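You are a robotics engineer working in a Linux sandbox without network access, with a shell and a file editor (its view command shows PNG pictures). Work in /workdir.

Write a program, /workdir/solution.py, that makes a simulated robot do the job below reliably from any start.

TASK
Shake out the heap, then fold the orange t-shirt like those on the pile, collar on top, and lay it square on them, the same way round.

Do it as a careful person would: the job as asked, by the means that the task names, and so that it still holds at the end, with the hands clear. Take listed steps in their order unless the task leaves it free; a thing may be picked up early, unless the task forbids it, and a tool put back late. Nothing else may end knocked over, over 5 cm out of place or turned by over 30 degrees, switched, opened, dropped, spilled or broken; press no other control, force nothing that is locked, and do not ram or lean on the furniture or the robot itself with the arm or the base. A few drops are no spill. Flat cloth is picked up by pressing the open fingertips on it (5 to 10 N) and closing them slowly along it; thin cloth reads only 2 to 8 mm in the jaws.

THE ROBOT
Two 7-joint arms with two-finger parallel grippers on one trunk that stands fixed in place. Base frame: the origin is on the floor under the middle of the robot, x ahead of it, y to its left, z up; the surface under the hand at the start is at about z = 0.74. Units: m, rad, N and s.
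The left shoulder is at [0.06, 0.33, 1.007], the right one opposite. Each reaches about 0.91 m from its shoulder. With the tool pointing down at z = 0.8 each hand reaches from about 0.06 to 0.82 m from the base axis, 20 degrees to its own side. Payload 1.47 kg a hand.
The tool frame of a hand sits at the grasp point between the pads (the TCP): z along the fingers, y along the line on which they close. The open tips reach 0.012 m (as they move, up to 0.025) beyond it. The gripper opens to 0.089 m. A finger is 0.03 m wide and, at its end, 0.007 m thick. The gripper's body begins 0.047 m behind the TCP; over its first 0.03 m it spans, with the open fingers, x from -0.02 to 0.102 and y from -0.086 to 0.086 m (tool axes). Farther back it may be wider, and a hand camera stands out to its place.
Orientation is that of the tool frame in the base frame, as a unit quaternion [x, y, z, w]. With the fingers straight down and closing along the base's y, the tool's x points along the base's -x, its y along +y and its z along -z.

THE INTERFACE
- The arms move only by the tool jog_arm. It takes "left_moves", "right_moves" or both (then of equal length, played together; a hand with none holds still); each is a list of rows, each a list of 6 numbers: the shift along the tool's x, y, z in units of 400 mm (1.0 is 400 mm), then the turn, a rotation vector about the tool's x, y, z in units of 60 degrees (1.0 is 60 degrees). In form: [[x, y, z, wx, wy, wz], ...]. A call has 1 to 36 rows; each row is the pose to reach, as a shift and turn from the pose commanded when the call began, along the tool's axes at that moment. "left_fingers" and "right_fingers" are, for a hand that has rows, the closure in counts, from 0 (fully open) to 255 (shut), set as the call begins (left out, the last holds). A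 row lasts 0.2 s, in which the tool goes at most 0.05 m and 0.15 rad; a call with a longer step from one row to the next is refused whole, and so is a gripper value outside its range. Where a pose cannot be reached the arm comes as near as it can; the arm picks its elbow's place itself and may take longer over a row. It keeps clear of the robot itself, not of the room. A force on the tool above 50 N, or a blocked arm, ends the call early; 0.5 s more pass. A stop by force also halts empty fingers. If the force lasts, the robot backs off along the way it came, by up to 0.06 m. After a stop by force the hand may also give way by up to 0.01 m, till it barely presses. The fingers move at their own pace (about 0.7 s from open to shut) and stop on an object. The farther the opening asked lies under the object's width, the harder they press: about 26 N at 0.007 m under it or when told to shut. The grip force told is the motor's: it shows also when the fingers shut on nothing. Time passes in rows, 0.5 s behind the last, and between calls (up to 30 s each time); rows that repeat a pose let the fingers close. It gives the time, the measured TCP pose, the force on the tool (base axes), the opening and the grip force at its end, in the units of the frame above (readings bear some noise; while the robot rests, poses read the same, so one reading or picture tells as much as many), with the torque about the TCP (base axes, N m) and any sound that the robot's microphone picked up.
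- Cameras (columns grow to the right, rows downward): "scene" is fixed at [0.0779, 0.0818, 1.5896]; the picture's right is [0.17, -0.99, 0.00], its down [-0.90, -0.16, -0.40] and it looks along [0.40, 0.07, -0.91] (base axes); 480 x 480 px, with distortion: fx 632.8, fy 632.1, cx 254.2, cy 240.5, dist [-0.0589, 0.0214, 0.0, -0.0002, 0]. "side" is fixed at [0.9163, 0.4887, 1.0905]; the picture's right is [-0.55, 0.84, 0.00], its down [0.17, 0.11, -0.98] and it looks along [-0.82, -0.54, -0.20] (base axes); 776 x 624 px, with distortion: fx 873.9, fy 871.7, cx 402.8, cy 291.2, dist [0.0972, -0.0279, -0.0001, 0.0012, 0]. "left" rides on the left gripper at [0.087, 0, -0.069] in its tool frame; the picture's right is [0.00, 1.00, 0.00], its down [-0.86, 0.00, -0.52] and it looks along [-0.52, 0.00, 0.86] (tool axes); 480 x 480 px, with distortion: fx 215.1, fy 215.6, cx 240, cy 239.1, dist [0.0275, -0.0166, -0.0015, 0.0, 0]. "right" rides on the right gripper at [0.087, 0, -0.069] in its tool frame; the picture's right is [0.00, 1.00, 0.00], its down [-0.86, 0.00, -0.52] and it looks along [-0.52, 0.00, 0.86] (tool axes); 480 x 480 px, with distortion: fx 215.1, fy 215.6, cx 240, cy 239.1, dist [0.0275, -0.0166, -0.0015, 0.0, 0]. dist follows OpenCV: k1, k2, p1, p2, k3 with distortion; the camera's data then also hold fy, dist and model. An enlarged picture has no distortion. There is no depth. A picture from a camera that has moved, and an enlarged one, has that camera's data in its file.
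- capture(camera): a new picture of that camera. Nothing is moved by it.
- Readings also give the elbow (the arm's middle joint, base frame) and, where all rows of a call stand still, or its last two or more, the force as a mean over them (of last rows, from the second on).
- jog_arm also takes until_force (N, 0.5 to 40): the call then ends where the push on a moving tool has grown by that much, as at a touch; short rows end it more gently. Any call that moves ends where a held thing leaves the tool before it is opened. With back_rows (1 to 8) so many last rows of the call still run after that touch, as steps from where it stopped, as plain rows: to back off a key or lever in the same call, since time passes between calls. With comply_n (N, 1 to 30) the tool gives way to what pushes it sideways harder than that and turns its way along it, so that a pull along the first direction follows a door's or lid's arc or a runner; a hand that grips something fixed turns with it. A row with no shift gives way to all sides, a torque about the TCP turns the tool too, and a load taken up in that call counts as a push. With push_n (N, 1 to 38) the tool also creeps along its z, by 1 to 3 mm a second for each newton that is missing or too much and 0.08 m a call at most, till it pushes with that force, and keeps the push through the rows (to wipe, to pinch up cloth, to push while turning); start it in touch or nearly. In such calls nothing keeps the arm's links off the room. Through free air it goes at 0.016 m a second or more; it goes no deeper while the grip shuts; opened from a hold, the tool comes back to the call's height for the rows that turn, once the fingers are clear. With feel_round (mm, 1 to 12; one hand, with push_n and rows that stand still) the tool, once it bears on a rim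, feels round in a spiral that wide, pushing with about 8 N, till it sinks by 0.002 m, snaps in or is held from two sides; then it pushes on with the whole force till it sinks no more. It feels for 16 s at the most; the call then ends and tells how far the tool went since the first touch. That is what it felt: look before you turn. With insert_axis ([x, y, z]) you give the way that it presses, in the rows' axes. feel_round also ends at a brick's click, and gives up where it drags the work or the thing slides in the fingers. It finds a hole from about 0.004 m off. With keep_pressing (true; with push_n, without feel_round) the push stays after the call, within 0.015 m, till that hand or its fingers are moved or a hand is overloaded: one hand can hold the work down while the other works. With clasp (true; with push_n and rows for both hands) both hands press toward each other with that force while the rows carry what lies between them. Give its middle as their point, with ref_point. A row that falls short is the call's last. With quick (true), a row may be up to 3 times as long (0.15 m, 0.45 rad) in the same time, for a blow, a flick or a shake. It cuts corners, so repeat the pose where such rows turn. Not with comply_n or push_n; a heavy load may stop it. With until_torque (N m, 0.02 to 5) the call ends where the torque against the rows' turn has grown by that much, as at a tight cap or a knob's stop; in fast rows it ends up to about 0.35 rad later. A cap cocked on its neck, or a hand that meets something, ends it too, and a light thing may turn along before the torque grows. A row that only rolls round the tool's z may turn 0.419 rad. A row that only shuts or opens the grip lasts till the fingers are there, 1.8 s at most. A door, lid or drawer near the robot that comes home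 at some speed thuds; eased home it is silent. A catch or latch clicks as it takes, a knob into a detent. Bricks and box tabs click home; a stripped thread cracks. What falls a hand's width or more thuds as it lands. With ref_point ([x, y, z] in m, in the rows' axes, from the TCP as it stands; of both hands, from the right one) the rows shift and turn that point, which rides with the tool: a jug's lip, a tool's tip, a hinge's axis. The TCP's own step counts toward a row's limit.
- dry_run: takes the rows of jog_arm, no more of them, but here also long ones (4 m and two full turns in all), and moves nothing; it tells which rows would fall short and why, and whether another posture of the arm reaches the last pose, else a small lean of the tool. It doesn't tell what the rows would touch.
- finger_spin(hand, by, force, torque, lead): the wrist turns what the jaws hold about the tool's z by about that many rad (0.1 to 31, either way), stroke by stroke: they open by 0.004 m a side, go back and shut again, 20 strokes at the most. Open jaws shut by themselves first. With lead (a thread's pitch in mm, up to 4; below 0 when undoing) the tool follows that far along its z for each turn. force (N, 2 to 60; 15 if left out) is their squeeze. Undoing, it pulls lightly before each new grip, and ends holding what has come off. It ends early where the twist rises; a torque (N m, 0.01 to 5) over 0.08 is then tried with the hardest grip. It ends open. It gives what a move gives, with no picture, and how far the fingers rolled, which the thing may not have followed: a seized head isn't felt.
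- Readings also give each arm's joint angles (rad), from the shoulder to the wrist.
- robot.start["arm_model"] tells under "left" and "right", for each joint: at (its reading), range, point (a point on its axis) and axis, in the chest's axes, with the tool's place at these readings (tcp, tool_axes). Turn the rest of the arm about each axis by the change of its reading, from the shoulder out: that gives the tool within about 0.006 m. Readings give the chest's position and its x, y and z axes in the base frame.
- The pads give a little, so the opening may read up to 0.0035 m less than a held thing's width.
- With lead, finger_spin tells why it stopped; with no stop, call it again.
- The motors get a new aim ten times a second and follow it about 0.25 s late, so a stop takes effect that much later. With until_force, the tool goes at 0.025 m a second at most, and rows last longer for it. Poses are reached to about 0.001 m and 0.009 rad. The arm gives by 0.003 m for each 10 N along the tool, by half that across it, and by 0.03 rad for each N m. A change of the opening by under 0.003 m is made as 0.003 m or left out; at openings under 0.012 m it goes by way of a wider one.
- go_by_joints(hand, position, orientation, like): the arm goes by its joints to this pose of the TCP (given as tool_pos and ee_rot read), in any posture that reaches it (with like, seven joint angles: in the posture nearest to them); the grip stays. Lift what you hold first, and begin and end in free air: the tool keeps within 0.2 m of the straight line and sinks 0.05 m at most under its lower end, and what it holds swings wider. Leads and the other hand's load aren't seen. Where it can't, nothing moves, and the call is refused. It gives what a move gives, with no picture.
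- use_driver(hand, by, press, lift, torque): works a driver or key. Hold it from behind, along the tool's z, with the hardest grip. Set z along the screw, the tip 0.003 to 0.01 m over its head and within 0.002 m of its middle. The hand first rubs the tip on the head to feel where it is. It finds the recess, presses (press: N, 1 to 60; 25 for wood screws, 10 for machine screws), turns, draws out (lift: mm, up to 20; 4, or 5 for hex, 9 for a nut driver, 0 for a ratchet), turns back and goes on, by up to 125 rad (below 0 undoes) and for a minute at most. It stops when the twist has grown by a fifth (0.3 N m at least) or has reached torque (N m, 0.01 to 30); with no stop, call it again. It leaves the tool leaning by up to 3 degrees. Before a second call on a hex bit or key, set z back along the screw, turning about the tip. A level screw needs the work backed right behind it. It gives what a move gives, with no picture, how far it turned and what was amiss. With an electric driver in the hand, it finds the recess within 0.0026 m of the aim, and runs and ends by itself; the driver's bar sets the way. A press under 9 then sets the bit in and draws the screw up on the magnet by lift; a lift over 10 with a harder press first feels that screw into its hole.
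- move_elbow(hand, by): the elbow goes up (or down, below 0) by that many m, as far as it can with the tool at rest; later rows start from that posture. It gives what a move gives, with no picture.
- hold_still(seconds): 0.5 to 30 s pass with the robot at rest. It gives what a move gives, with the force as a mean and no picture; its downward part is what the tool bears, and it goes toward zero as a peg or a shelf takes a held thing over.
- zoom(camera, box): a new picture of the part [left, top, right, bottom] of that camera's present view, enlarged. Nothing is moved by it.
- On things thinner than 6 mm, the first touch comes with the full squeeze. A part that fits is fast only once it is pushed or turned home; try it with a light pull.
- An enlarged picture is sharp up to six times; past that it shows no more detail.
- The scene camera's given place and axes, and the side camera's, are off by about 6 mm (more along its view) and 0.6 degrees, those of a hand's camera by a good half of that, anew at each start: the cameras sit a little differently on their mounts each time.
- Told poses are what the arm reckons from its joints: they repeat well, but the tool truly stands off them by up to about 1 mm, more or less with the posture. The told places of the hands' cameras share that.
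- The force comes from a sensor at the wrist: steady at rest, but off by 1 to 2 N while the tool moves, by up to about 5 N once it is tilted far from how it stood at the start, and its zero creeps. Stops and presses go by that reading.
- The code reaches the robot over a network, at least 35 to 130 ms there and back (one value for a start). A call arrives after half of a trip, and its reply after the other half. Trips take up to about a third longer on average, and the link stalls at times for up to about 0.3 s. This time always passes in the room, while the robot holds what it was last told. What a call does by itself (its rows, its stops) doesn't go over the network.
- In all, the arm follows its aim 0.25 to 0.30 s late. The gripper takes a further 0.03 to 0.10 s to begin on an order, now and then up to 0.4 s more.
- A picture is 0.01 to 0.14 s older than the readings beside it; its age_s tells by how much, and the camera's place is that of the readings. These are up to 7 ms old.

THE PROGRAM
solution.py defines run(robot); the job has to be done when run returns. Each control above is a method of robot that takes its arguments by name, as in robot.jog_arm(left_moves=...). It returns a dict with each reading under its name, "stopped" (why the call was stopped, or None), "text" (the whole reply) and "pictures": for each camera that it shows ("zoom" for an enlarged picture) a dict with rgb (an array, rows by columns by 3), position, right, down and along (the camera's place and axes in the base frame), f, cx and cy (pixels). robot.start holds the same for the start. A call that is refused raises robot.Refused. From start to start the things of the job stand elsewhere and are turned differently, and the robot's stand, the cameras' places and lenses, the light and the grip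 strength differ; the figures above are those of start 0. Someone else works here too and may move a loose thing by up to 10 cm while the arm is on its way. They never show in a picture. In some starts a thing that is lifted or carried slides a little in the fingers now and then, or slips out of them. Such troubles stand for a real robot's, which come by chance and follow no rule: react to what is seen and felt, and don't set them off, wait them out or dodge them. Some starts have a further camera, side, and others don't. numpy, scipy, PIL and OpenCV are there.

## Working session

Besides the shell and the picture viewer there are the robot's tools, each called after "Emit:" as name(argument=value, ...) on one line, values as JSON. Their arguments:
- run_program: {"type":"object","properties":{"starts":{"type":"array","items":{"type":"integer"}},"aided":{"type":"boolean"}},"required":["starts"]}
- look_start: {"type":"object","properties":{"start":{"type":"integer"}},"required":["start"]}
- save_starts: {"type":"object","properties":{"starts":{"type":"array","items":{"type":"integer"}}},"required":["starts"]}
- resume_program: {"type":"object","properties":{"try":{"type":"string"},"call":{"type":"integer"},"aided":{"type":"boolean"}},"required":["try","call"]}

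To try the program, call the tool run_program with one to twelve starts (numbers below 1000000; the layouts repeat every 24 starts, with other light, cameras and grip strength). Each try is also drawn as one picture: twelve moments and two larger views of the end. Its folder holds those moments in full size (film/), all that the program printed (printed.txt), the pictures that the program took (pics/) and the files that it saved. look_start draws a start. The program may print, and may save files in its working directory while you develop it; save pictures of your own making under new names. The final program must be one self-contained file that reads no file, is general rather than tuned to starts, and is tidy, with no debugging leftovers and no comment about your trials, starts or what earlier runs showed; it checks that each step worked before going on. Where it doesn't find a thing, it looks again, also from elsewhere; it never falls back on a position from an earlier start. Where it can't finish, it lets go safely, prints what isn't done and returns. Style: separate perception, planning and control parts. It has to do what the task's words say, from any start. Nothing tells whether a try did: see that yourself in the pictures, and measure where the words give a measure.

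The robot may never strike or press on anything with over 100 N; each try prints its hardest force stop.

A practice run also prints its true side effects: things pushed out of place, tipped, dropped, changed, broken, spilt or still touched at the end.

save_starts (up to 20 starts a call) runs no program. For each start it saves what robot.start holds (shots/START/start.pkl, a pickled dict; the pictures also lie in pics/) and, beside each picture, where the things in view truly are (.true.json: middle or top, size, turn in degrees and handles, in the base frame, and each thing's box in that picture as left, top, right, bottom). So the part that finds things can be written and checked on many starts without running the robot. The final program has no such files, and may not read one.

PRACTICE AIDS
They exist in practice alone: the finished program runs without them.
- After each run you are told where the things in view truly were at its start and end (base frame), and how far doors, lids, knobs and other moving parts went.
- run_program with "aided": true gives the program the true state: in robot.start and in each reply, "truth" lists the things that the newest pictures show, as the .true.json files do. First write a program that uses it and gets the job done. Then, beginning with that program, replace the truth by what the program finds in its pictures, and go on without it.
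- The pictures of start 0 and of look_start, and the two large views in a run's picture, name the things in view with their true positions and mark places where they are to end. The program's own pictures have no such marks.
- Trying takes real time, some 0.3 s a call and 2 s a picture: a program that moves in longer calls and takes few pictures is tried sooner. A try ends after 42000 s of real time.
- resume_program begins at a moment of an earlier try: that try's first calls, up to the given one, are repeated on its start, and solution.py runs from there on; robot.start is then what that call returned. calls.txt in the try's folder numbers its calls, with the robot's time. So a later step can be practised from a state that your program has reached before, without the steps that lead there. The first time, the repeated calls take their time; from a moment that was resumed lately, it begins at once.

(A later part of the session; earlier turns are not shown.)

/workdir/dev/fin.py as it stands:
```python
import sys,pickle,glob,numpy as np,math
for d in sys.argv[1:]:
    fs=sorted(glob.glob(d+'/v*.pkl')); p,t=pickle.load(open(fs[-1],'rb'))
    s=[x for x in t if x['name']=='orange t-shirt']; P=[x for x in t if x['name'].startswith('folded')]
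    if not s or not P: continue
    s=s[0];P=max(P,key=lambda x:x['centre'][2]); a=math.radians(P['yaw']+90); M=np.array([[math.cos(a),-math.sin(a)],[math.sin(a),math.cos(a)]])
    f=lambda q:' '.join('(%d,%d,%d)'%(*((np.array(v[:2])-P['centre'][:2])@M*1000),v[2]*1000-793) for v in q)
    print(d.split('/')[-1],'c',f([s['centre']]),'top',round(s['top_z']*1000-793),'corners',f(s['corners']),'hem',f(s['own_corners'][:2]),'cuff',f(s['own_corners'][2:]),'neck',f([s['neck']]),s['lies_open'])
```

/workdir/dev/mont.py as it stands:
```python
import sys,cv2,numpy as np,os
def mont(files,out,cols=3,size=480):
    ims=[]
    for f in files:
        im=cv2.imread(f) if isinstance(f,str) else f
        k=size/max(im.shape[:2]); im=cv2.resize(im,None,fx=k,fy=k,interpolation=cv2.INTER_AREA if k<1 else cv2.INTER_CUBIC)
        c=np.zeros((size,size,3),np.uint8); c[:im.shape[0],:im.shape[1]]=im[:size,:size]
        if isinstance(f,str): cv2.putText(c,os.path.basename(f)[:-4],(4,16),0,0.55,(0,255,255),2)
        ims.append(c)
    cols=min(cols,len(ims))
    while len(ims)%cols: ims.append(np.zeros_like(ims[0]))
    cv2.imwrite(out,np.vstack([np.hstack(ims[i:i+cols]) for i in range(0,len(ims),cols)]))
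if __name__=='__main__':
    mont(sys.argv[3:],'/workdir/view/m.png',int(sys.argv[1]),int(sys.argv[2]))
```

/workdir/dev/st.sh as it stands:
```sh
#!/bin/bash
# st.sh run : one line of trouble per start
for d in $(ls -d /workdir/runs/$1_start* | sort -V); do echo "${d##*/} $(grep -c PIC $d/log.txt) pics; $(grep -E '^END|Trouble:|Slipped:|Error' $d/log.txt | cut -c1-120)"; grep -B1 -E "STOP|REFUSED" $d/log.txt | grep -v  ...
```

Emit:
run_program(starts=[0,1,3,6,10,12,15,17,18,20,21,23], aided=true)

```text
start 0: the program ran to its end; ended at 258 s after 219 calls; force stops 0; side effects: none; picture: runs/020_start0/film.png
truly, at the start (base frame, m): orange t-shirt middle [0.394, 0.091, 0.772], its own corners (two of the hem, then the upper outer ends) [[0.414, 0.014, 0.741], [0.392, 0.084, 0.741], [0.482, 0.158, 0.741], [0.329, 0.023, 0.741]], the middle of its top edge [0.401, 0.178, 0.745], 21% lying open; folded orange t-shirt middle [0.497, -0.347, 0.783], turned -79.0 degrees; folded orange t-shirt middle [0.495, -0.351, 0.762], turned -80.0 degrees
truly, at the end (base frame, m): orange t-shirt middle [0.485, -0.35, 0.807], its own corners (two of the hem, then the upper outer ends) [[0.562, -0.304, 0.804], [0.604, -0.413, 0.815], [0.543, -0.34, 0.816], [0.505, -0.332, 0.803]], the middle of its top edge [0.589, -0.331, 0.795], 28% lying open; folded orange t-shirt middle [0.498, -0.339, 0.783], turned -77.0 degrees; folded orange t-shirt middle [0.496, -0.343, 0.762], turned -79.0 degrees; pile board middle [0.493, -0.342, 0.746], turned -78.0 degrees

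start 1: the program ran to its end; ended at 45 s after 32 calls; force stops 0; side effects: none; picture: runs/020_start1/film.png
truly, at the start (base frame, m): orange t-shirt middle [0.583, -0.126, 0.772], its own corners (two of the hem, then the upper outer ends) [[0.59, -0.205, 0.741], [0.579, -0.133, 0.741], [0.68, -0.074, 0.741], [0.507, -0.184, 0.741]], the middle of its top edge [0.603, -0.042, 0.745], 20% lying open
truly, at the end (base frame, m): orange t-shirt middle [0.669, -0.186, 0.754], its own corners (two of the hem, then the upper outer ends) [[0.841, -0.063, 0.742], [0.542, -0.061, 0.742], [0.448, -0.178, 0.73], [0.872, -0.259, 0.751]], the middle of its top edge [0.661, -0.2, 0.742], 51% lying open

start 3: the program ran to its end; ended at 260 s after 211 calls; force stops 0; side effects: none; picture: runs/020_start3/film.png
truly, at the start (base frame, m): orange t-shirt middle [0.5, -0.076, 0.772], its own corners (two of the hem, then the upper outer ends) [[0.508, -0.154, 0.741], [0.496, -0.082, 0.741], [0.596, -0.022, 0.741], [0.425, -0.134, 0.741]], the middle of its top edge [0.518, 0.009, 0.745], 20% lying open
truly, at the end (base frame, m): orange t-shirt middle [0.493, -0.504, 0.807], its own corners (two of the hem, then the upper outer ends) [[0.588, -0.47, 0.812], [0.567, -0.542, 0.813], [0.54, -0.471, 0.808], [0.538, -0.544, 0.803]], the middle of its top edge [0.601, -0.536, 0.795], 27% lying open; folded orange t-shirt middle [0.506, -0.513, 0.783], turned -101.0 degrees; folded orange t-shirt middle [0.503, -0.515, 0.762], turned -102.0 degrees; pile board middle [0.5, -0.514, 0.746], turned -101.0 degrees

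start 6: the program ran to its end; ended at 250 s after 206 calls; force stops 0; side effects: none; picture: runs/020_start6/film.png
truly, at the start (base frame, m): orange t-shirt middle [0.545, -0.043, 0.772], its own corners (two of the hem, then the upper outer ends) [[0.521, -0.118, 0.741], [0.54, -0.048, 0.741], [0.655, -0.033, 0.741], [0.454, -0.066, 0.741]], the middle of its top edge [0.597, 0.027, 0.745], 20% lying open; folded orange t-shirt middle [0.578, -0.485, 0.783], turned -92.0 degrees; folded orange t-shirt middle [0.575, -0.488, 0.762], turned -94.0 degrees; pile board middle [0.572, -0.488, 0.746], turned -93.0 degrees
truly, at the end (base frame, m): orange t-shirt middle [0.56, -0.486, 0.809], its own corners (two of the hem, then the upper outer ends) [[0.624, -0.423, 0.802], [0.639, -0.542, 0.814], [0.617, -0.493, 0.814], [0.597, -0.498, 0.799]], the middle of its top edge [0.67, -0.486, 0.795], 28% lying open; folded orange t-shirt middle [0.577, -0.482, 0.783], turned -91.0 degrees; folded orange t-shirt middle [0.574, -0.485, 0.762], turned -92.0 degrees; pile board middle [0.572, -0.484, 0.746], turned -92.0 degrees

start 10: the program ran to its end; ended at 248 s after 217 calls; force stops 0; side effects: none; picture: runs/020_start10/film.png
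truly, at the start (base frame, m): orange t-shirt middle [0.605, -0.088, 0.772], its own corners (two of the hem, then the upper outer ends) [[0.622, -0.165, 0.741], [0.603, -0.095, 0.741], [0.696, -0.024, 0.741], [0.537, -0.153, 0.741]], the middle of its top edge [0.615, -0.001, 0.745], 21% lying open; folded orange t-shirt middle [0.565, -0.483, 0.783], turned -73.0 degrees; folded orange t-shirt middle [0.563, -0.486, 0.762], turned -74.0 degrees
truly, at the end (base frame, m): orange t-shirt middle [0.552, -0.486, 0.808], its own corners (two of the hem, then the upper outer ends) [[0.625, -0.403, 0.803], [0.663, -0.527, 0.805], [0.599, -0.473, 0.801], [0.574, -0.448, 0.801]], the middle of its top edge [0.661, -0.454, 0.795], 29% lying open; folded orange t-shirt middle [0.565, -0.476, 0.783], turned -71.0 degrees; folded orange t-shirt middle [0.563, -0.479, 0.762], turned -73.0 degrees; pile board middle [0.56, -0.479, 0.746], turned -72.0 degrees

start 12: the program ran to its end; ended at 249 s after 208 calls; force stops 0; side effects: none; picture: runs/020_start12/film.png
truly, at the start (base frame, m): orange t-shirt middle [0.547, -0.048, 0.772], its own corners (two of the hem, then the upper outer ends) [[0.539, -0.127, 0.741], [0.543, -0.054, 0.741], [0.652, -0.015, 0.741], [0.463, -0.09, 0.741]], the middle of its top edge [0.583, 0.031, 0.745], 20% lying open; folded orange t-shirt middle [0.524, -0.505, 0.783], turned -117.0 degrees; folded orange t-shirt middle [0.521, -0.507, 0.762], turned -118.0 degrees; pile board middle [0.518, -0.505, 0.746], turned -118.0 degrees
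truly, at the end (base frame, m): orange t-shirt middle [0.516, -0.485, 0.807], its own corners (two of the hem, then the upper outer ends) [[0.609, -0.498, 0.813], [0.575, -0.569, 0.812], [0.549, -0.457, 0.815], [0.57, -0.54, 0.806]], the middle of its top edge [0.608, -0.55, 0.8], 27% lying open; folded orange t-shirt middle [0.525, -0.493, 0.783], turned -116.0 degrees; folded orange t-shirt middle [0.521, -0.495, 0.762], turned -117.0 degrees; pile board middle [0.519, -0.493, 0.746], turned -117.0 degrees

start 15: the program ran to its end; ended at 251 s after 202 calls; force stops 0; side effects: none; picture: runs/020_start15/film.png
truly, at the start (base frame, m): orange t-shirt middle [0.617, 0.073, 0.772], its own corners (two of the hem, then the upper outer ends) [[0.647, -0.001, 0.741], [0.616, 0.065, 0.741], [0.695, 0.151, 0.741], [0.562, -0.004, 0.741]], the middle of its top edge [0.612, 0.159, 0.745], 21% lying open
truly, at the end (base frame, m): orange t-shirt middle [0.611, -0.442, 0.808], its own corners (two of the hem, then the upper outer ends) [[0.658, -0.328, 0.802], [0.72, -0.442, 0.802], [0.639, -0.392, 0.806], [0.667, -0.427, 0.805]], the middle of its top edge [0.709, -0.389, 0.798], 29% lying open; folded orange t-shirt middle [0.625, -0.441, 0.783], turned -62.0 degrees; folded orange t-shirt middle [0.624, -0.445, 0.762], turned -64.0 degrees; pile board middle [0.621, -0.446, 0.746], turned -63.0 degrees

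start 17: the program ran to its end; ended at 246 s after 215 calls; force stops 0; side effects: none; picture: runs/020_start17/film.png
truly, at the start (base frame, m): orange t-shirt middle [0.45, -0.111, 0.772], its own corners (two of the hem, then the upper outer ends) [[0.47, -0.188, 0.741], [0.448, -0.118, 0.741], [0.538, -0.044, 0.741], [0.385, -0.179, 0.741]], the middle of its top edge [0.457, -0.024, 0.745], 21% lying open; folded orange t-shirt middle [0.493, -0.583, 0.783], turned -96.0 degrees
truly, at the end (base frame, m): orange t-shirt middle [0.48, -0.577, 0.806], its own corners (two of the hem, then the upper outer ends) [[0.587, -0.525, 0.799], [0.569, -0.669, 0.803], [0.512, -0.539, 0.813], [0.492, -0.587, 0.803]], the middle of its top edge [0.59, -0.594, 0.795], 28% lying open; folded orange t-shirt middle [0.495, -0.575, 0.783], turned -94.0 degrees; folded orange t-shirt middle [0.492, -0.578, 0.762], turned -96.0 degrees; pile board middle [0.489, -0.577, 0.746], turned -95.0 degrees

start 18: the program ran to its end; ended at 248 s after 219 calls; force stops 0; side effects: none; picture: runs/020_start18/film.png
truly, at the start (base frame, m): orange t-shirt middle [0.406, -0.127, 0.772], its own corners (two of the hem, then the upper outer ends) [[0.41, -0.206, 0.741], [0.402, -0.134, 0.741], [0.504, -0.077, 0.741], [0.329, -0.182, 0.741]], the middle of its top edge [0.428, -0.043, 0.745], 21% lying open; folded orange t-shirt middle [0.534, -0.53, 0.783], turned -71.0 degrees
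truly, at the end (base frame, m): orange t-shirt middle [0.521, -0.527, 0.81], its own corners (two of the hem, then the upper outer ends) [[0.589, -0.452, 0.812], [0.627, -0.526, 0.799], [0.553, -0.488, 0.817], [0.556, -0.535, 0.809]], the middle of its top edge [0.615, -0.494, 0.796], 25% lying open; folded orange t-shirt middle [0.531, -0.523, 0.783], turned -69.0 degrees; folded orange t-shirt middle [0.53, -0.527, 0.762], turned -70.0 degrees; pile board middle [0.527, -0.527, 0.746], turned -70.0 degrees

start 20: the program ran to its end; ended at 252 s after 216 calls; force stops 0; side effects: none; picture: runs/020_start20/film.png
truly, at the start (base frame, m): orange t-shirt middle [0.396, -0.129, 0.772], its own corners (two of the hem, then the upper outer ends) [[0.385, -0.208, 0.741], [0.392, -0.135, 0.741], [0.503, -0.1, 0.741], [0.31, -0.168, 0.741]], the middle of its top edge [0.435, -0.052, 0.745], 20% lying open; folded orange t-shirt middle [0.435, -0.588, 0.783], turned -74.0 degrees; folded orange t-shirt middle [0.433, -0.592, 0.762], turned -75.0 degrees; pile board middle [0.43, -0.592, 0.746], turned -74.0 degrees
truly, at the end (base frame, m): orange t-shirt middle [0.42, -0.582, 0.807], its own corners (two of the hem, then the upper outer ends) [[0.494, -0.515, 0.808], [0.516, -0.589, 0.809], [0.48, -0.559, 0.816], [0.466, -0.562, 0.806]], the middle of its top edge [0.529, -0.556, 0.795], 28% lying open; folded orange t-shirt middle [0.432, -0.58, 0.783], turned -72.0 degrees; folded orange t-shirt middle [0.43, -0.584, 0.762], turned -74.0 degrees; pile board middle [0.427, -0.584, 0.746], turned -73.0 degrees

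start 21: the program ran to its end; ended at 262 s after 210 calls; force stops 0; side effects: none; picture: runs/020_start21/film.png
truly, at the start (base frame, m): orange t-shirt middle [0.475, -0.125, 0.772], its own corners (two of the hem, then the upper outer ends) [[0.479, -0.204, 0.741], [0.471, -0.132, 0.741], [0.573, -0.076, 0.741], [0.398, -0.18, 0.741]], the middle of its top edge [0.497, -0.041, 0.745], 20% lying open; folded orange t-shirt middle [0.601, -0.629, 0.783], turned -88.0 degrees; folded orange t-shirt middle [0.599, -0.632, 0.762], turned -90.0 degrees
truly, at the end (base frame, m): orange t-shirt middle [0.582, -0.614, 0.807], its own corners (two of the hem, then the upper outer ends) [[0.674, -0.576, 0.799], [0.659, -0.658, 0.818], [0.627, -0.61, 0.82], [0.619, -0.62, 0.801]], the middle of its top edge [0.695, -0.599, 0.795], 28% lying open; folded orange t-shirt middle [0.594, -0.617, 0.783], turned -87.0 degrees; folded orange t-shirt middle [0.591, -0.621, 0.762], turned -88.0 degrees; pile board middle [0.589, -0.62, 0.746], turned -87.0 degrees

start 23: the program ran to its end; ended at 254 s after 213 calls; force stops 0; side effects: none; picture: runs/020_start23/film.png
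truly, at the start (base frame, m): orange t-shirt middle [0.379, -0.111, 0.772], its own corners (two of the hem, then the upper outer ends) [[0.403, -0.187, 0.741], [0.377, -0.119, 0.741], [0.463, -0.039, 0.741], [0.318, -0.184, 0.741]], the middle of its top edge [0.381, -0.025, 0.745], 21% lying open; folded orange t-shirt middle [0.567, -0.474, 0.783], turned -84.0 degrees; folded orange t-shirt middle [0.564, -0.477, 0.762], turned -85.0 degrees
truly, at the end (base frame, m): orange t-shirt middle [0.551, -0.468, 0.809], its own corners (two of the hem, then the upper outer ends) [[0.642, -0.394, 0.795], [0.631, -0.489, 0.806], [0.571, -0.431, 0.818], [0.592, -0.492, 0.807]], the middle of its top edge [0.665, -0.454, 0.795], 27% lying open; folded orange t-shirt middle [0.568, -0.47, 0.783], turned -82.0 degrees; folded orange t-shirt middle [0.566, -0.474, 0.762], turned -84.0 degrees; pile board middle [0.563, -0.473, 0.746], turned -83.0 degrees
```

```bash
cd /workdir && dev/st.sh 020; python3 dev/fin.py $(ls -d runs/020_start* | sort -V); python3 dev/ov.py 4 400 0.17 $(for d in $(ls -d runs/020_start* | sort -V); do ls $d/v*.pkl | tail -1; done)
```

```text
020_start0 12 pics; END ok
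020_start1 5 pics; <run_path>.Trouble: the hem did not come free
020_start3 12 pics; END ok
020_start6 12 pics; END ok
020_start10 12 pics; END ok
020_start12 12 pics; END ok
020_start15 12 pics; END ok
020_start17 12 pics; END ok
020_start18 12 pics; END ok
020_start20 12 pics; END ok
020_start21 12 pics; END ok
020_start23 12 pics; END ok
020_start0 c (-15,-7,14) top 36 corners (87,-104,14) (93,70,22) (-112,75,12) (-111,-83,14) hem (70,19,11) (86,-95,22) cuff (43,-11,23) (8,5,10) neck (90,-12,2) 0.28
020_start3 c (-14,6,14) top 38 corners (79,105,13) (-115,81,11) (-107,-81,15) (87,-88,3) hem (72,57,19) (65,-16,20) cuff (25,47,15) (37,-24,10) neck (97,-4,2) 0.27
020_start6 c (-16,-4,16) top 42 corners (89,85,21) (-107,92,14) (-110,-89,7) (72,-96,20) hem (45,59,9) (63,-58,21) cuff (40,-10,21) (20,-15,6) neck (93,-2,2) 0.28
020_start10 c (-15,-5,15) top 50 corners (77,-101,8) (83,90,17) (-112,86,9) (-114,-87,16) hem (80,49,10) (76,-80,12) cuff (33,-8,8) (17,23,8) neck (97,-10,2) 0.29
020_start12 c (-11,3,14) top 39 corners (79,103,11) (-111,73,18) (-104,-76,16) (91,-82,19) hem (77,32,20) (78,-46,19) cuff (5,42,22) (61,-22,13) neck (99,-14,7) 0.27
020_start15 c (-12,5,15) top 44 corners (79,-96,16) (72,109,21) (-114,78,16) (-108,-89,18) hem (82,84,9) (83,-45,9) cuff (35,36,13) (43,-7,12) neck (98,6,5) 0.29
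020_start17 c (-14,-3,13) top 34 corners (75,99,15) (-108,80,21) (-118,-77,20) (86,-94,24) hem (88,56,6) (80,-88,10) cuff (14,37,20) (-2,-12,10) neck (96,-12,2) 0.28
020_start18 c (-10,0,17) top 44 corners (96,-89,27) (78,92,25) (-109,68,25) (-97,-88,12) hem (79,45,19) (88,-37,6) cuff (33,24,24) (19,-20,16) neck (88,-3,3) 0.25
020_start20 c (-12,1,14) top 35 corners (87,-91,22) (82,100,14) (-113,78,20) (-110,-78,16) hem (79,42,15) (77,-34,16) cuff (52,5,23) (37,6,13) neck (99,-7,2) 0.28
020_start21 c (-11,3,14) top 40 corners (98,-65,26) (79,110,2) (-116,77,14) (-111,-86,17) hem (82,36,6) (62,-44,25) cuff (33,5,27) (24,-4,8) neck (101,12,2) 0.28
020_start23 c (-16,4,16) top 39 corners (90,-75,13) (91,88,21) (-108,79,26) (-111,-75,21) hem (83,64,2) (59,-27,13) cuff (8,38,25) (20,-25,14) neck (98,2,2) 0.27
```

View /workdir/view/m.png

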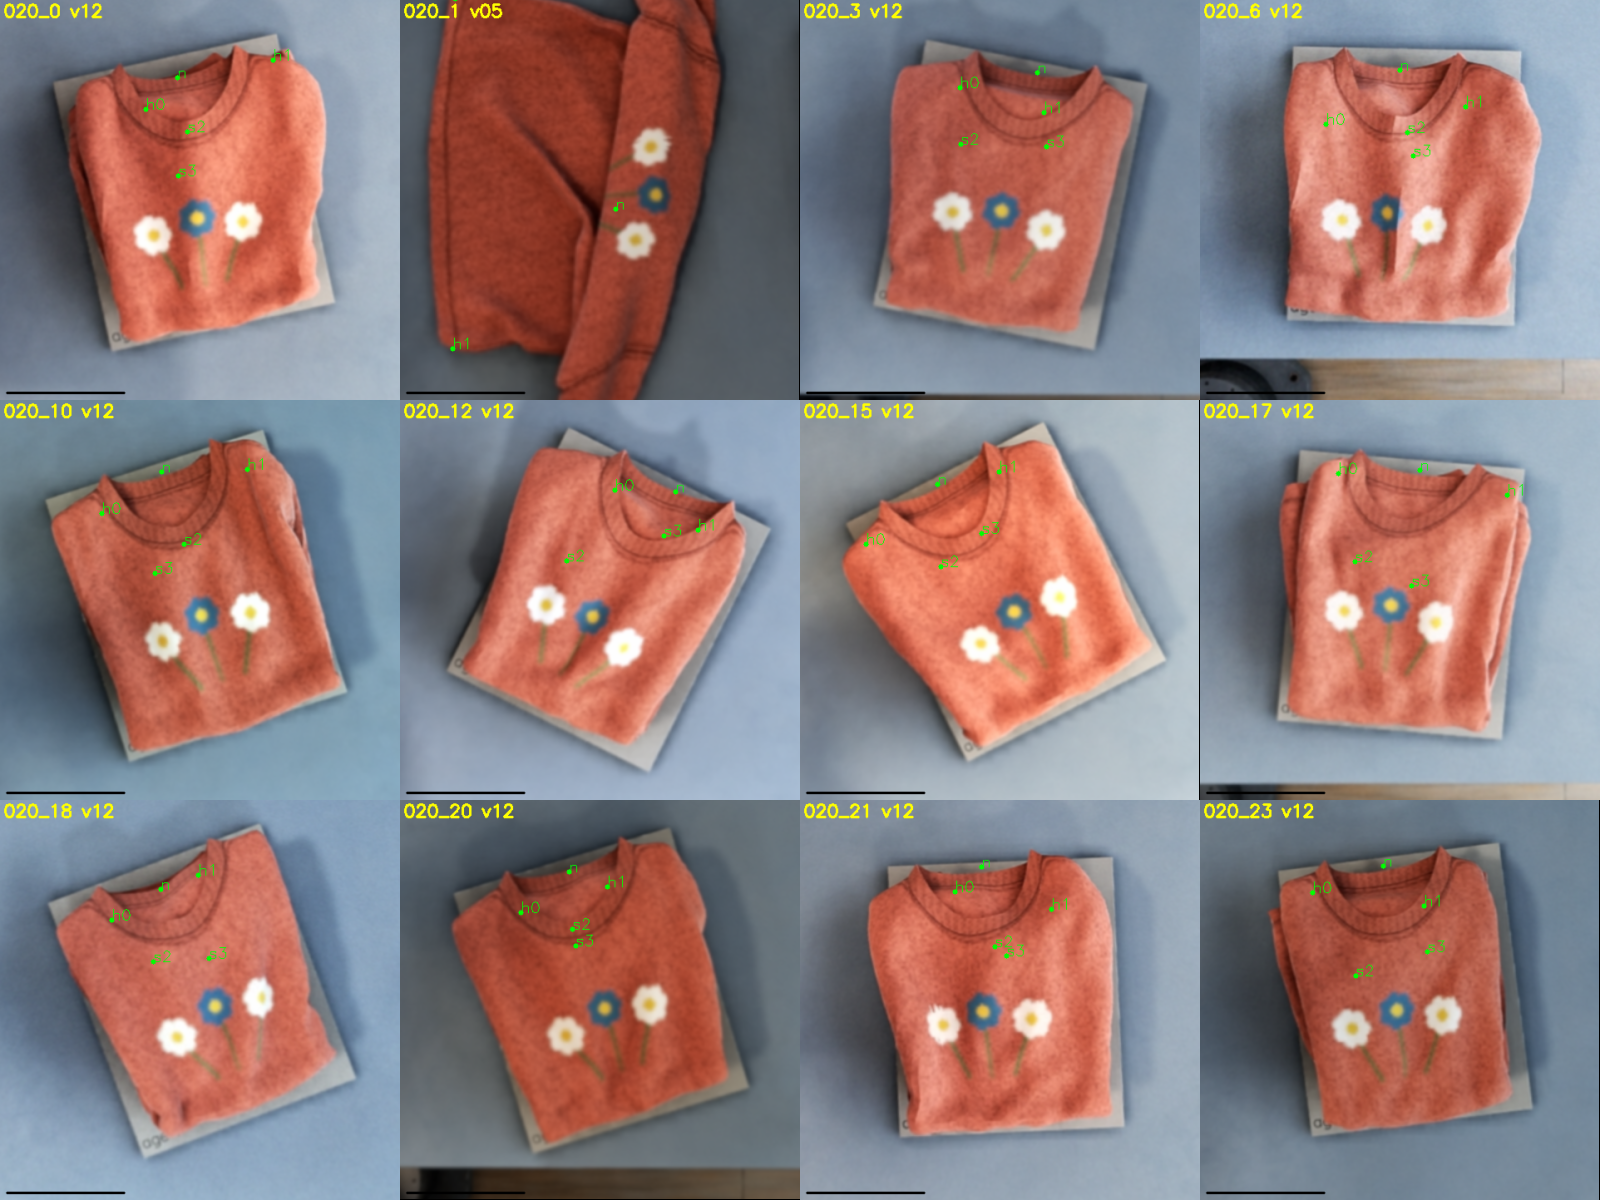

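```bash
cd /workdir; python3 dev/mont.py 6 270 $(for n in 0 3 6 10 12 15 17 18 20 21 23; do ls runs/020_start$n/sideview_*.jpg; done); grep -E "=|PIC" runs/020_start15/log.txt | cut -c1-330; grep push runs/020_start15/log.txt | cut -c1-200;  grep -E "=|PIC" runs/020_start1/log.txt | cut -c1-300
```

```text
2 PIC v01 EXPERIMENT/survey/picture [('orange t-shirt', [0.617, 0.073, 0.772], '')]
3 PIC v02 EXPERIMENT/survey/picture [('orange t-shirt', [0.617, 0.073, 0.772], '')]
  = find_table Table(near=np.float64(0.40500000000000025), left=np.float64(0.2150000000000012)) []
6 PIC v03 EXPERIMENT/survey/see_pile/cloth_at/look/picture [('orange t-shirt', [0.617, 0.073, 0.772], ''), ('folded orange t-shirt', [0.624, -0.452, 0.783], [0.189, 0.229, 0.021]), ('folded orange t-shirt', [0.623, -0.456, 0.762], [0.189, 0.229, 0.021])]
  = folded_box ('box', [0.623, -0.453], [0.47, 0.218, 0.18]) []
  = plan_site Site(sideways=array([0.62      , 0.03078308]), flat=array([0.44, 0.  ]), strip=0.0) [('box', [0.623, -0.453], [0.47, 0.218, 0.18])]
9 PIC v04 EXPERIMENT/cloth_at/look/picture [('orange t-shirt', [0.617, 0.073, 0.772], '')]
33 PIC v05 EXPERIMENT/shake_by_ends/cloth_at/look/picture [('orange t-shirt', [0.593, -0.145, 0.75], '')]
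  = find_hem ('box', [0.574, 0.044], [-1.472, 0.0, 0.303]) []
67 PIC v06 EXPERIMENT/shake_by_hem/cloth_at/look/picture [('orange t-shirt', [0.623, 0.002, 0.745], '')]
  = find_hem ('box', [0.415, -0.003], [0.066, 0.0, 0.304]) []
  = flat_shirt ('box', [0.623, 0.002], [0.028, 0.415, 0.304]) []
108 PIC v07 EXPERIMENT/fold_sides/fold_under/cloth_at/look/picture [('orange t-shirt', [0.623, -0.007, 0.746], '')]
155 PIC v08 EXPERIMENT/fold_sides/fold_under/cloth_at/look/picture [('orange t-shirt', [0.623, 0.017, 0.749], '')]
  = strip_box ('box', [0.613, 0.019], [0.031, 0.434, 0.181]) []
157 PIC v09 EXPERIMENT/see_pile/cloth_at/look/picture [('orange t-shirt', [0.623, 0.017, 0.749], ''), ('folded orange t-shirt', [0.624, -0.452, 0.783], [0.189, 0.229, 0.021]), ('folded orange t-shirt', [0.623, -0.456, 0.762], [0.189, 0.229, 0.021])]
  = folded_box ('box', [0.623, -0.452], [0.47, 0.218, 0.18]) []
  = pile_stand ('box', [0.568, -0.276], [0.32, 0.218, 0.18]) [('box', [0.623, -0.452], [0.47, 0.218, 0.18]), ('box', [0.613, 0.019], [0.031, 0.434, 0.181])]
168 PIC v10 EXPERIMENT/push_pile/see_pile/cloth_at/look/picture [('orange t-shirt', [0.623, 0.017, 0.749], ''), ('folded orange t-shirt', [0.563, -0.27, 0.783], [0.189, 0.229, 0.021]), ('folded orange t-shirt', [0.561, -0.274, 0.762], [0.189, 0.229, 0.021])]
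  = folded_box ('box', [0.562, -0.271], [0.346, 0.217, 0.18]) []
195 PIC v11 EXPERIMENT/lay_on_pile/look/picture [('orange t-shirt', [0.549, -0.269, 0.808], ''), ('folded orange t-shirt', [0.563, -0.27, 0.783], [0.189, 0.229, 0.021]), ('folded orange t-shirt', [0.561, -0.274, 0.762], [0.189, 0.229, 0.021])]
200 PIC v12 EXPERIMENT/push_pile/see_pile/cloth_at/look/picture [('orange t-shirt', [0.611, -0.442, 0.808], ''), ('folded orange t-shirt', [0.625, -0.441, 0.783], [0.189, 0.229, 0.021]), ('folded orange t-shirt', [0.624, -0.445, 0.762], [0.189, 0.229, 0.021])]
  = folded_box ('box', [0.62, -0.441], [0.566, 0.23, 0.21]) []
158 t197 EXPERIMENT/push_pile/move  |R [0.663, -0.591, 0.755] F[0.0, -0.0, 0.0] g88.8 q3 -0.5 q7 0.5
161 t200 EXPERIMENT/push_pile/move  |R [0.58, -0.4, 0.755] F[-0.0, -0.0, 0.0] g88.8 q3 -0.5 q7 0.8
164 t202 EXPERIMENT/push_pile/move  |R [0.586, -0.419, 0.894] F[-0.0, 0.0, 0.0] g88.8 q3 -0.7 q7 0.9
167 t205 EXPERIMENT/push_pile/see_pile/cloth_at/look/move  |L [0.417, 0.145, 1.064] F[-0.0, -0.0, 0.0] g19.7 q3 0.1 q7 0.5 |R [0.474, -0.275, 1.073] F[-0.0, 0.0, 0.0] g88.8 q3 -0.4 q7 0.4
168 PIC v10 EXPERIMENT/push_pile/see_pile/cloth_at/look/picture [('orange t-shirt', [0.623, 0.017, 0.749], ''), ('folded orange t-shirt', [0.563, -0.27, 0.783], [0.189, 0.229, 0.021]), ('folded orange
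196 t242 EXPERIMENT/push_pile/move  |R [0.506, -0.13, 0.756] F[-1.0, -2.0, 7.0] g89.1 q3 -0.3 q7 -1.2
197 t244 EXPERIMENT/push_pile/move  |R [0.56, -0.333, 0.756] F[-2.0, 4.0, 5.0] g89.1 q3 -0.4 q7 -1.7
198 t247 EXPERIMENT/push_pile/move  |R [0.55, -0.32, 0.894] F[-0.0, 0.0, 0.0] g88.8 q3 -0.4 q7 -1.7
199 t251 EXPERIMENT/push_pile/see_pile/cloth_at/look/move  |L [0.47, -0.033, 1.064] F[-0.0, -0.0, 0.0] g88.8 q3 -0.3 q7 0.7 |R [0.528, -0.452, 1.072] F[-0.0, -0.0, 0.0] g88.8 q3 -0.5 q7 -0.2
200 PIC v12 EXPERIMENT/push_pile/see_pile/cloth_at/look/picture [('orange t-shirt', [0.611, -0.442, 0.808], ''), ('folded orange t-shirt', [0.625, -0.441, 0.783], [0.189, 0.229, 0.021]), ('folded oran
2 PIC v01 EXPERIMENT/survey/picture [('orange t-shirt', [0.583, -0.126, 0.772], '')]
3 PIC v02 EXPERIMENT/survey/picture [('orange t-shirt', [0.583, -0.126, 0.772], '')]
  = find_table Table(near=np.float64(0.4530000000000003), left=np.float64(0.06800000000000095)) []
5 PIC v03 EXPERIMENT/survey/see_pile/cloth_at/look/picture [('orange t-shirt', [0.583, -0.126, 0.772], ''), ('folded orange t-shirt', [0.701, -0.485, 0.783], [0.189, 0.229, 0.021]), ('folded orange t-shirt', [0.699, -0.488, 0.762], [0.189, 0.229, 0.021])]
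  = folded_box ('box', [0.701, -0.484], [0.121, 0.219, 0.182]) []
  = plan_site Site(sideways=array([ 0.668, -0.02 ]), flat=array([ 0.488, -0.117]), strip=np.float64(-0.04199999999999905)) [('box', [0.701, -0.484], [0.121, 0.219, 0.182])]
7 PIC v04 EXPERIMENT/cloth_at/look/picture [('orange t-shirt', [0.583, -0.126, 0.772], '')]
30 PIC v05 EXPERIMENT/shake_by_ends/cloth_at/look/picture [('orange t-shirt', [0.669, -0.186, 0.754], '')]
  = find_hem None []
```

View /workdir/view/m.png

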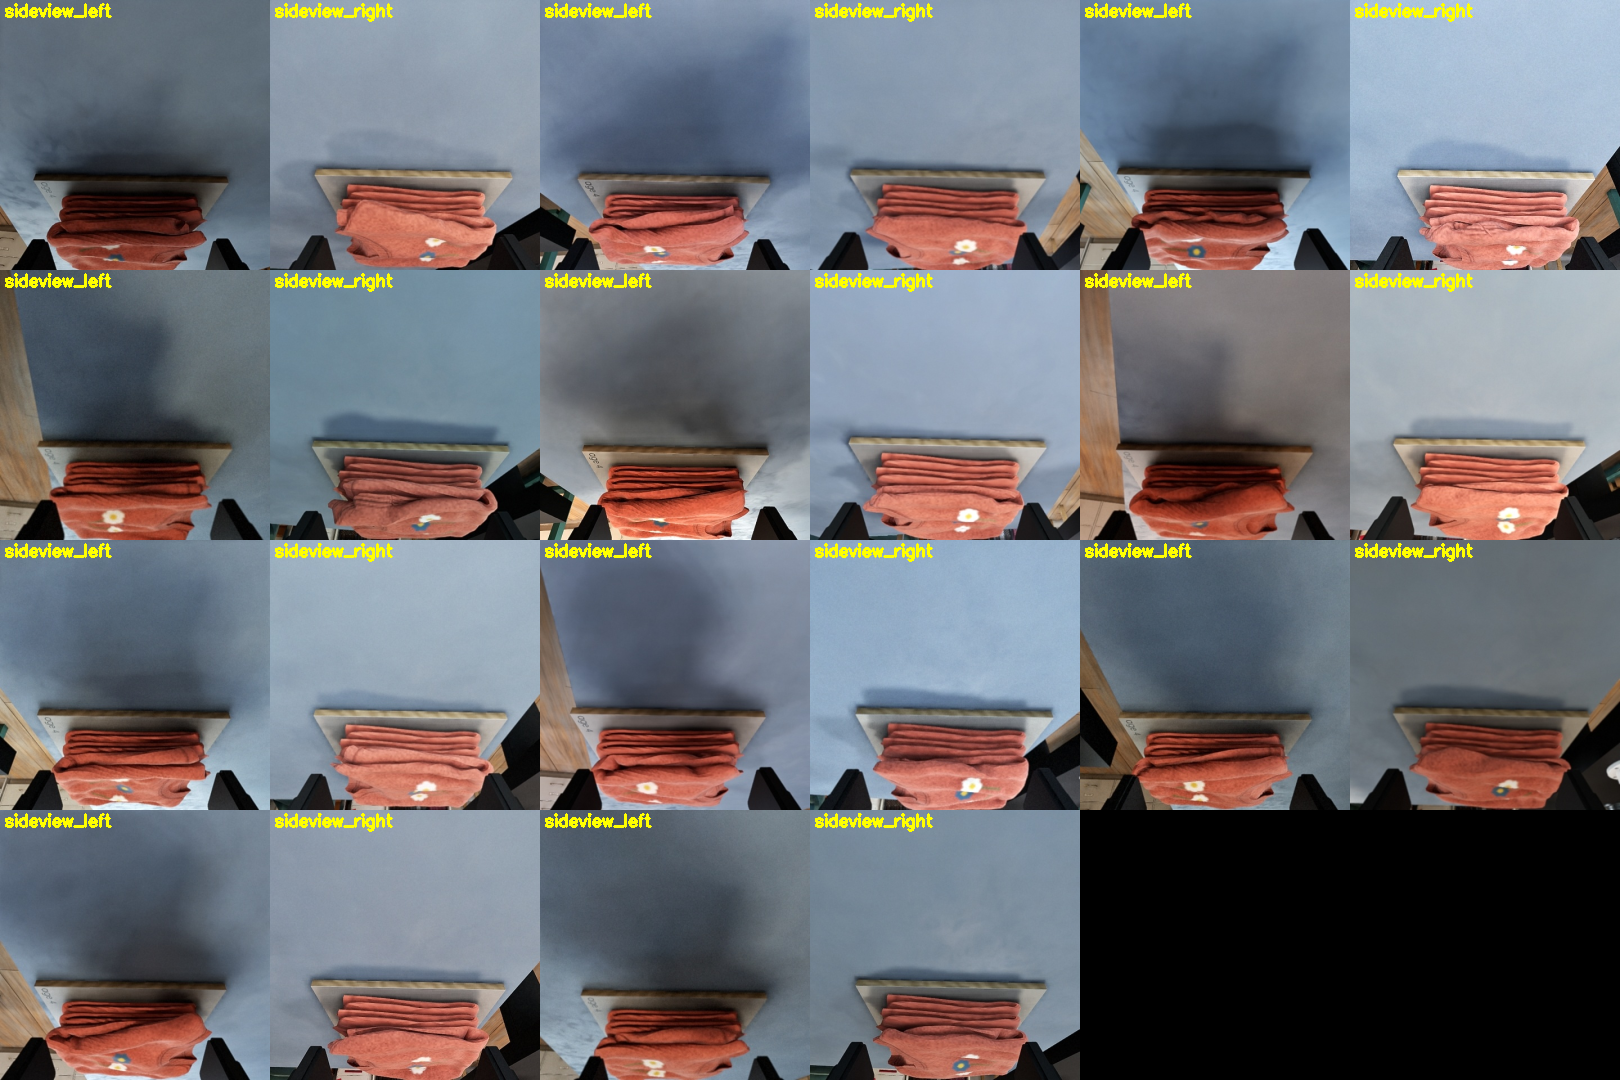

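```bash
cd /workdir && cut -c1-220 runs/020_start1/log.txt | sed 's/EXPERIMENT.//' | sed -n 9,34p; ls runs/020_start1; python3 dev/ov.py 4 400 0.33 $(for n in 0 1 3 6 10 12 15 17 18 20 21 23; do ls runs/020_start$n/v05.pkl; done)
```

```text
  = plan_site Site(sideways=array([ 0.668, -0.02 ]), flat=array([ 0.488, -0.117]), strip=np.float64(-0.04199999999999905)) [('box', [0.701, -0.484], [0.121, 0.219, 0.182])]
6 t12 cloth_at/look/move  |L [0.44, 0.302, 1.064] F[-0.0, 0.0, 0.0] g88.8 q3 0.1 q7 0.0 |R [0.507, -0.119, 1.003] F[0.0, -0.0, -0.0] g88.8 q3 0.0 q7 0.6
7 PIC v04 cloth_at/look/picture [('orange t-shirt', [0.583, -0.126, 0.772], '')]
8 t19 shake_by_ends/move  |L [0.672, 0.01, 0.994] F[-0.0, 0.0, 0.0] g88.8 q3 0.3 q7 -0.2 |R [0.495, -0.258, 0.994] F[0.0, -0.0, 0.0] g88.8 q3 -0.3 q7 -2.8
9 t21 shake_by_ends/pinch/move  |L [0.672, -0.07, 0.895] F[0.0, 0.0, -0.0] g40.5 q3 0.3 q7 -0.1 |R [0.495, -0.178, 0.894] F[0.0, -0.0, 0.0] g40.0 q3 -0.2 q7 -2.7
10 t22 shake_by_ends/pinch/move  |L [0.672, -0.071, 0.769] F[-1.0, 0.0, 4.0] g40.8 q3 0.3 q7 -0.1 |R [0.497, -0.177, 0.768] F[-0.0, 0.0, 6.0] g40.8 q3 -0.3 q7 -2.8
11 t25 shake_by_ends/pinch/grip  |L [0.673, -0.071, 0.77] F[-1.0, 0.0, 5.0] g3.5 q3 0.3 q7 -0.1 |R [0.498, -0.176, 0.769] F[-0.0, 0.0, 9.0] g4.1 q3 -0.3 q7 -2.8
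14 t28 shake_by_ends/move  |L [0.619, 0.08, 1.163] F[0.0, -5.0, 0.0] g3.5 q3 0.1 q7 0.7 |R [0.621, -0.314, 1.163] F[0.0, 4.0, -1.0] g4.1 q3 -0.4 q7 -2.5
17 t30 shake_by_ends/shake  |L [0.62, 0.081, 1.165] F[0.0, -5.0, 1.0] g3.5 q3 0.1 q7 0.7 |R [0.62, -0.313, 1.164] F[-0.0, 5.0, -1.0] g4.1 q3 -0.4 q7 -2.5
20 t35 shake_by_ends/move  |L [0.504, -0.236, 0.804] F[4.0, 1.0, 0.0] g3.5 q3 0.2 q7 0.7 |R [0.831, -0.253, 0.802] F[-4.0, -1.0, -1.0] g3.2 q3 -0.3 q7 -2.1
23 t37 shake_by_ends/grip  |L [0.504, -0.235, 0.803] F[0.0, 0.0, -0.0] g29.7 q3 0.2 q7 0.7 |R [0.831, -0.253, 0.803] F[0.0, -1.0, -1.0] g30.5 q3 -0.3 q7 -2.1
26 t40 shake_by_ends/move  |L [0.498, 0.011, 0.971] F[0.0, 0.0, 0.0] g29.7 q3 0.2 q7 0.4 |R [0.73, -0.351, 1.002] F[0.0, -0.0, -1.0] g30.5 q3 -0.4 q7 -2.3
29 t44 shake_by_ends/cloth_at/look/move  |L [0.516, 0.271, 1.064] F[0.0, 0.0, -0.0] g29.7 q3 0.0 q7 0.1 |R [0.562, -0.151, 1.152] F[0.0, -0.0, -1.0] g30.5 q3 -0.4 q7 0.4
30 PIC v05 shake_by_ends/cloth_at/look/picture [('orange t-shirt', [0.669, -0.186, 0.754], '')]
  = find_hem None []
TROUBLE Traceback (most recent call last):
  File "solution.py", line 888, in run
    proxy)
    ~~~~~~~~~~^^^^^^^
  File "solution.py", line 903, in EXPERIMENT
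    Job(robot).do()
    ~~~~~~~~~~~~~^^
  File "solution.py", line 765, in do
    raise Trouble("the hem did not come free")
<run_path>.Trouble: the hem did not come free

calls.txt
end_scene.jpg
end_side.jpg
f011_scene.jpg
f011_side.jpg
f014_scene.jpg
f014_side.jpg
f017_scene.jpg
f017_side.jpg
f020_scene.jpg
f020_side.jpg
f023_scene.jpg
f023_side.jpg
f026_scene.jpg
f026_side.jpg
film
film.png
log.txt
pics
printed.txt
solution.py
v01.pkl
v02.pkl
v03.pkl
v04.pkl
v05.pkl
```

View /workdir/view/m.png

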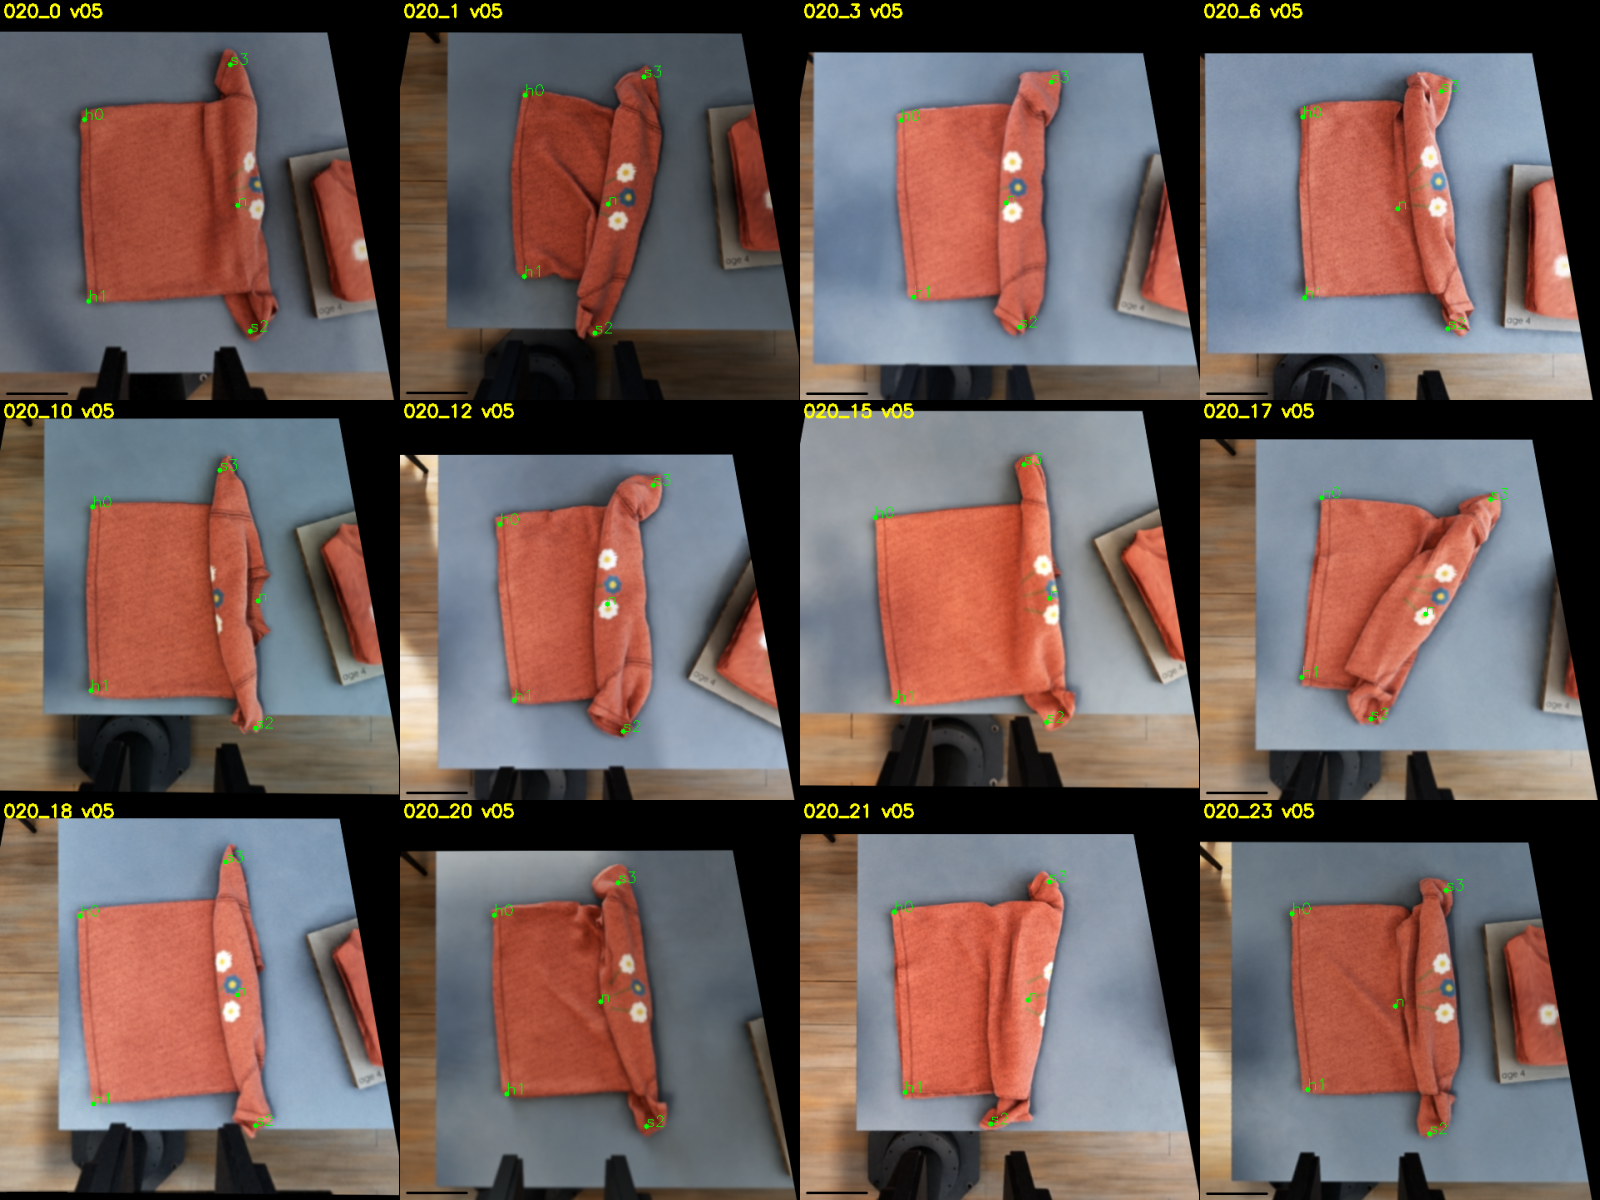

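```bash
cd /workdir && python3 - <<'E'
import cv2,numpy as np
rows=[]
for ns in ((10,15),(18,6),(17,20)):
    r=[]
    for n in ns:
        for h in ('left','right'):
            im=cv2.imread(f'runs/020_start{n}/sideview_{h}.jpg')[::-1,::-1][0:210,40:440].copy()
            cv2.putText(im,f'{n}{h}',(5,205),0,.6,(0,255,255),2); r.append(im)
    rows.append(np.hstack(r))
r=[]
for n in (10,15,18,6):
    import glob
    f=glob.glob(f'runs/020_start{n}/end_side.jpg')
    im=cv2.imread(f[0]) if f else np.zeros((624,776,3),'u1')
    r.append(cv2.resize(im,(400,322)))
rows.append(np.hstack(r))
cv2.imwrite('view/m.png',np.vstack(rows))
E
```

```text
(no output)
```

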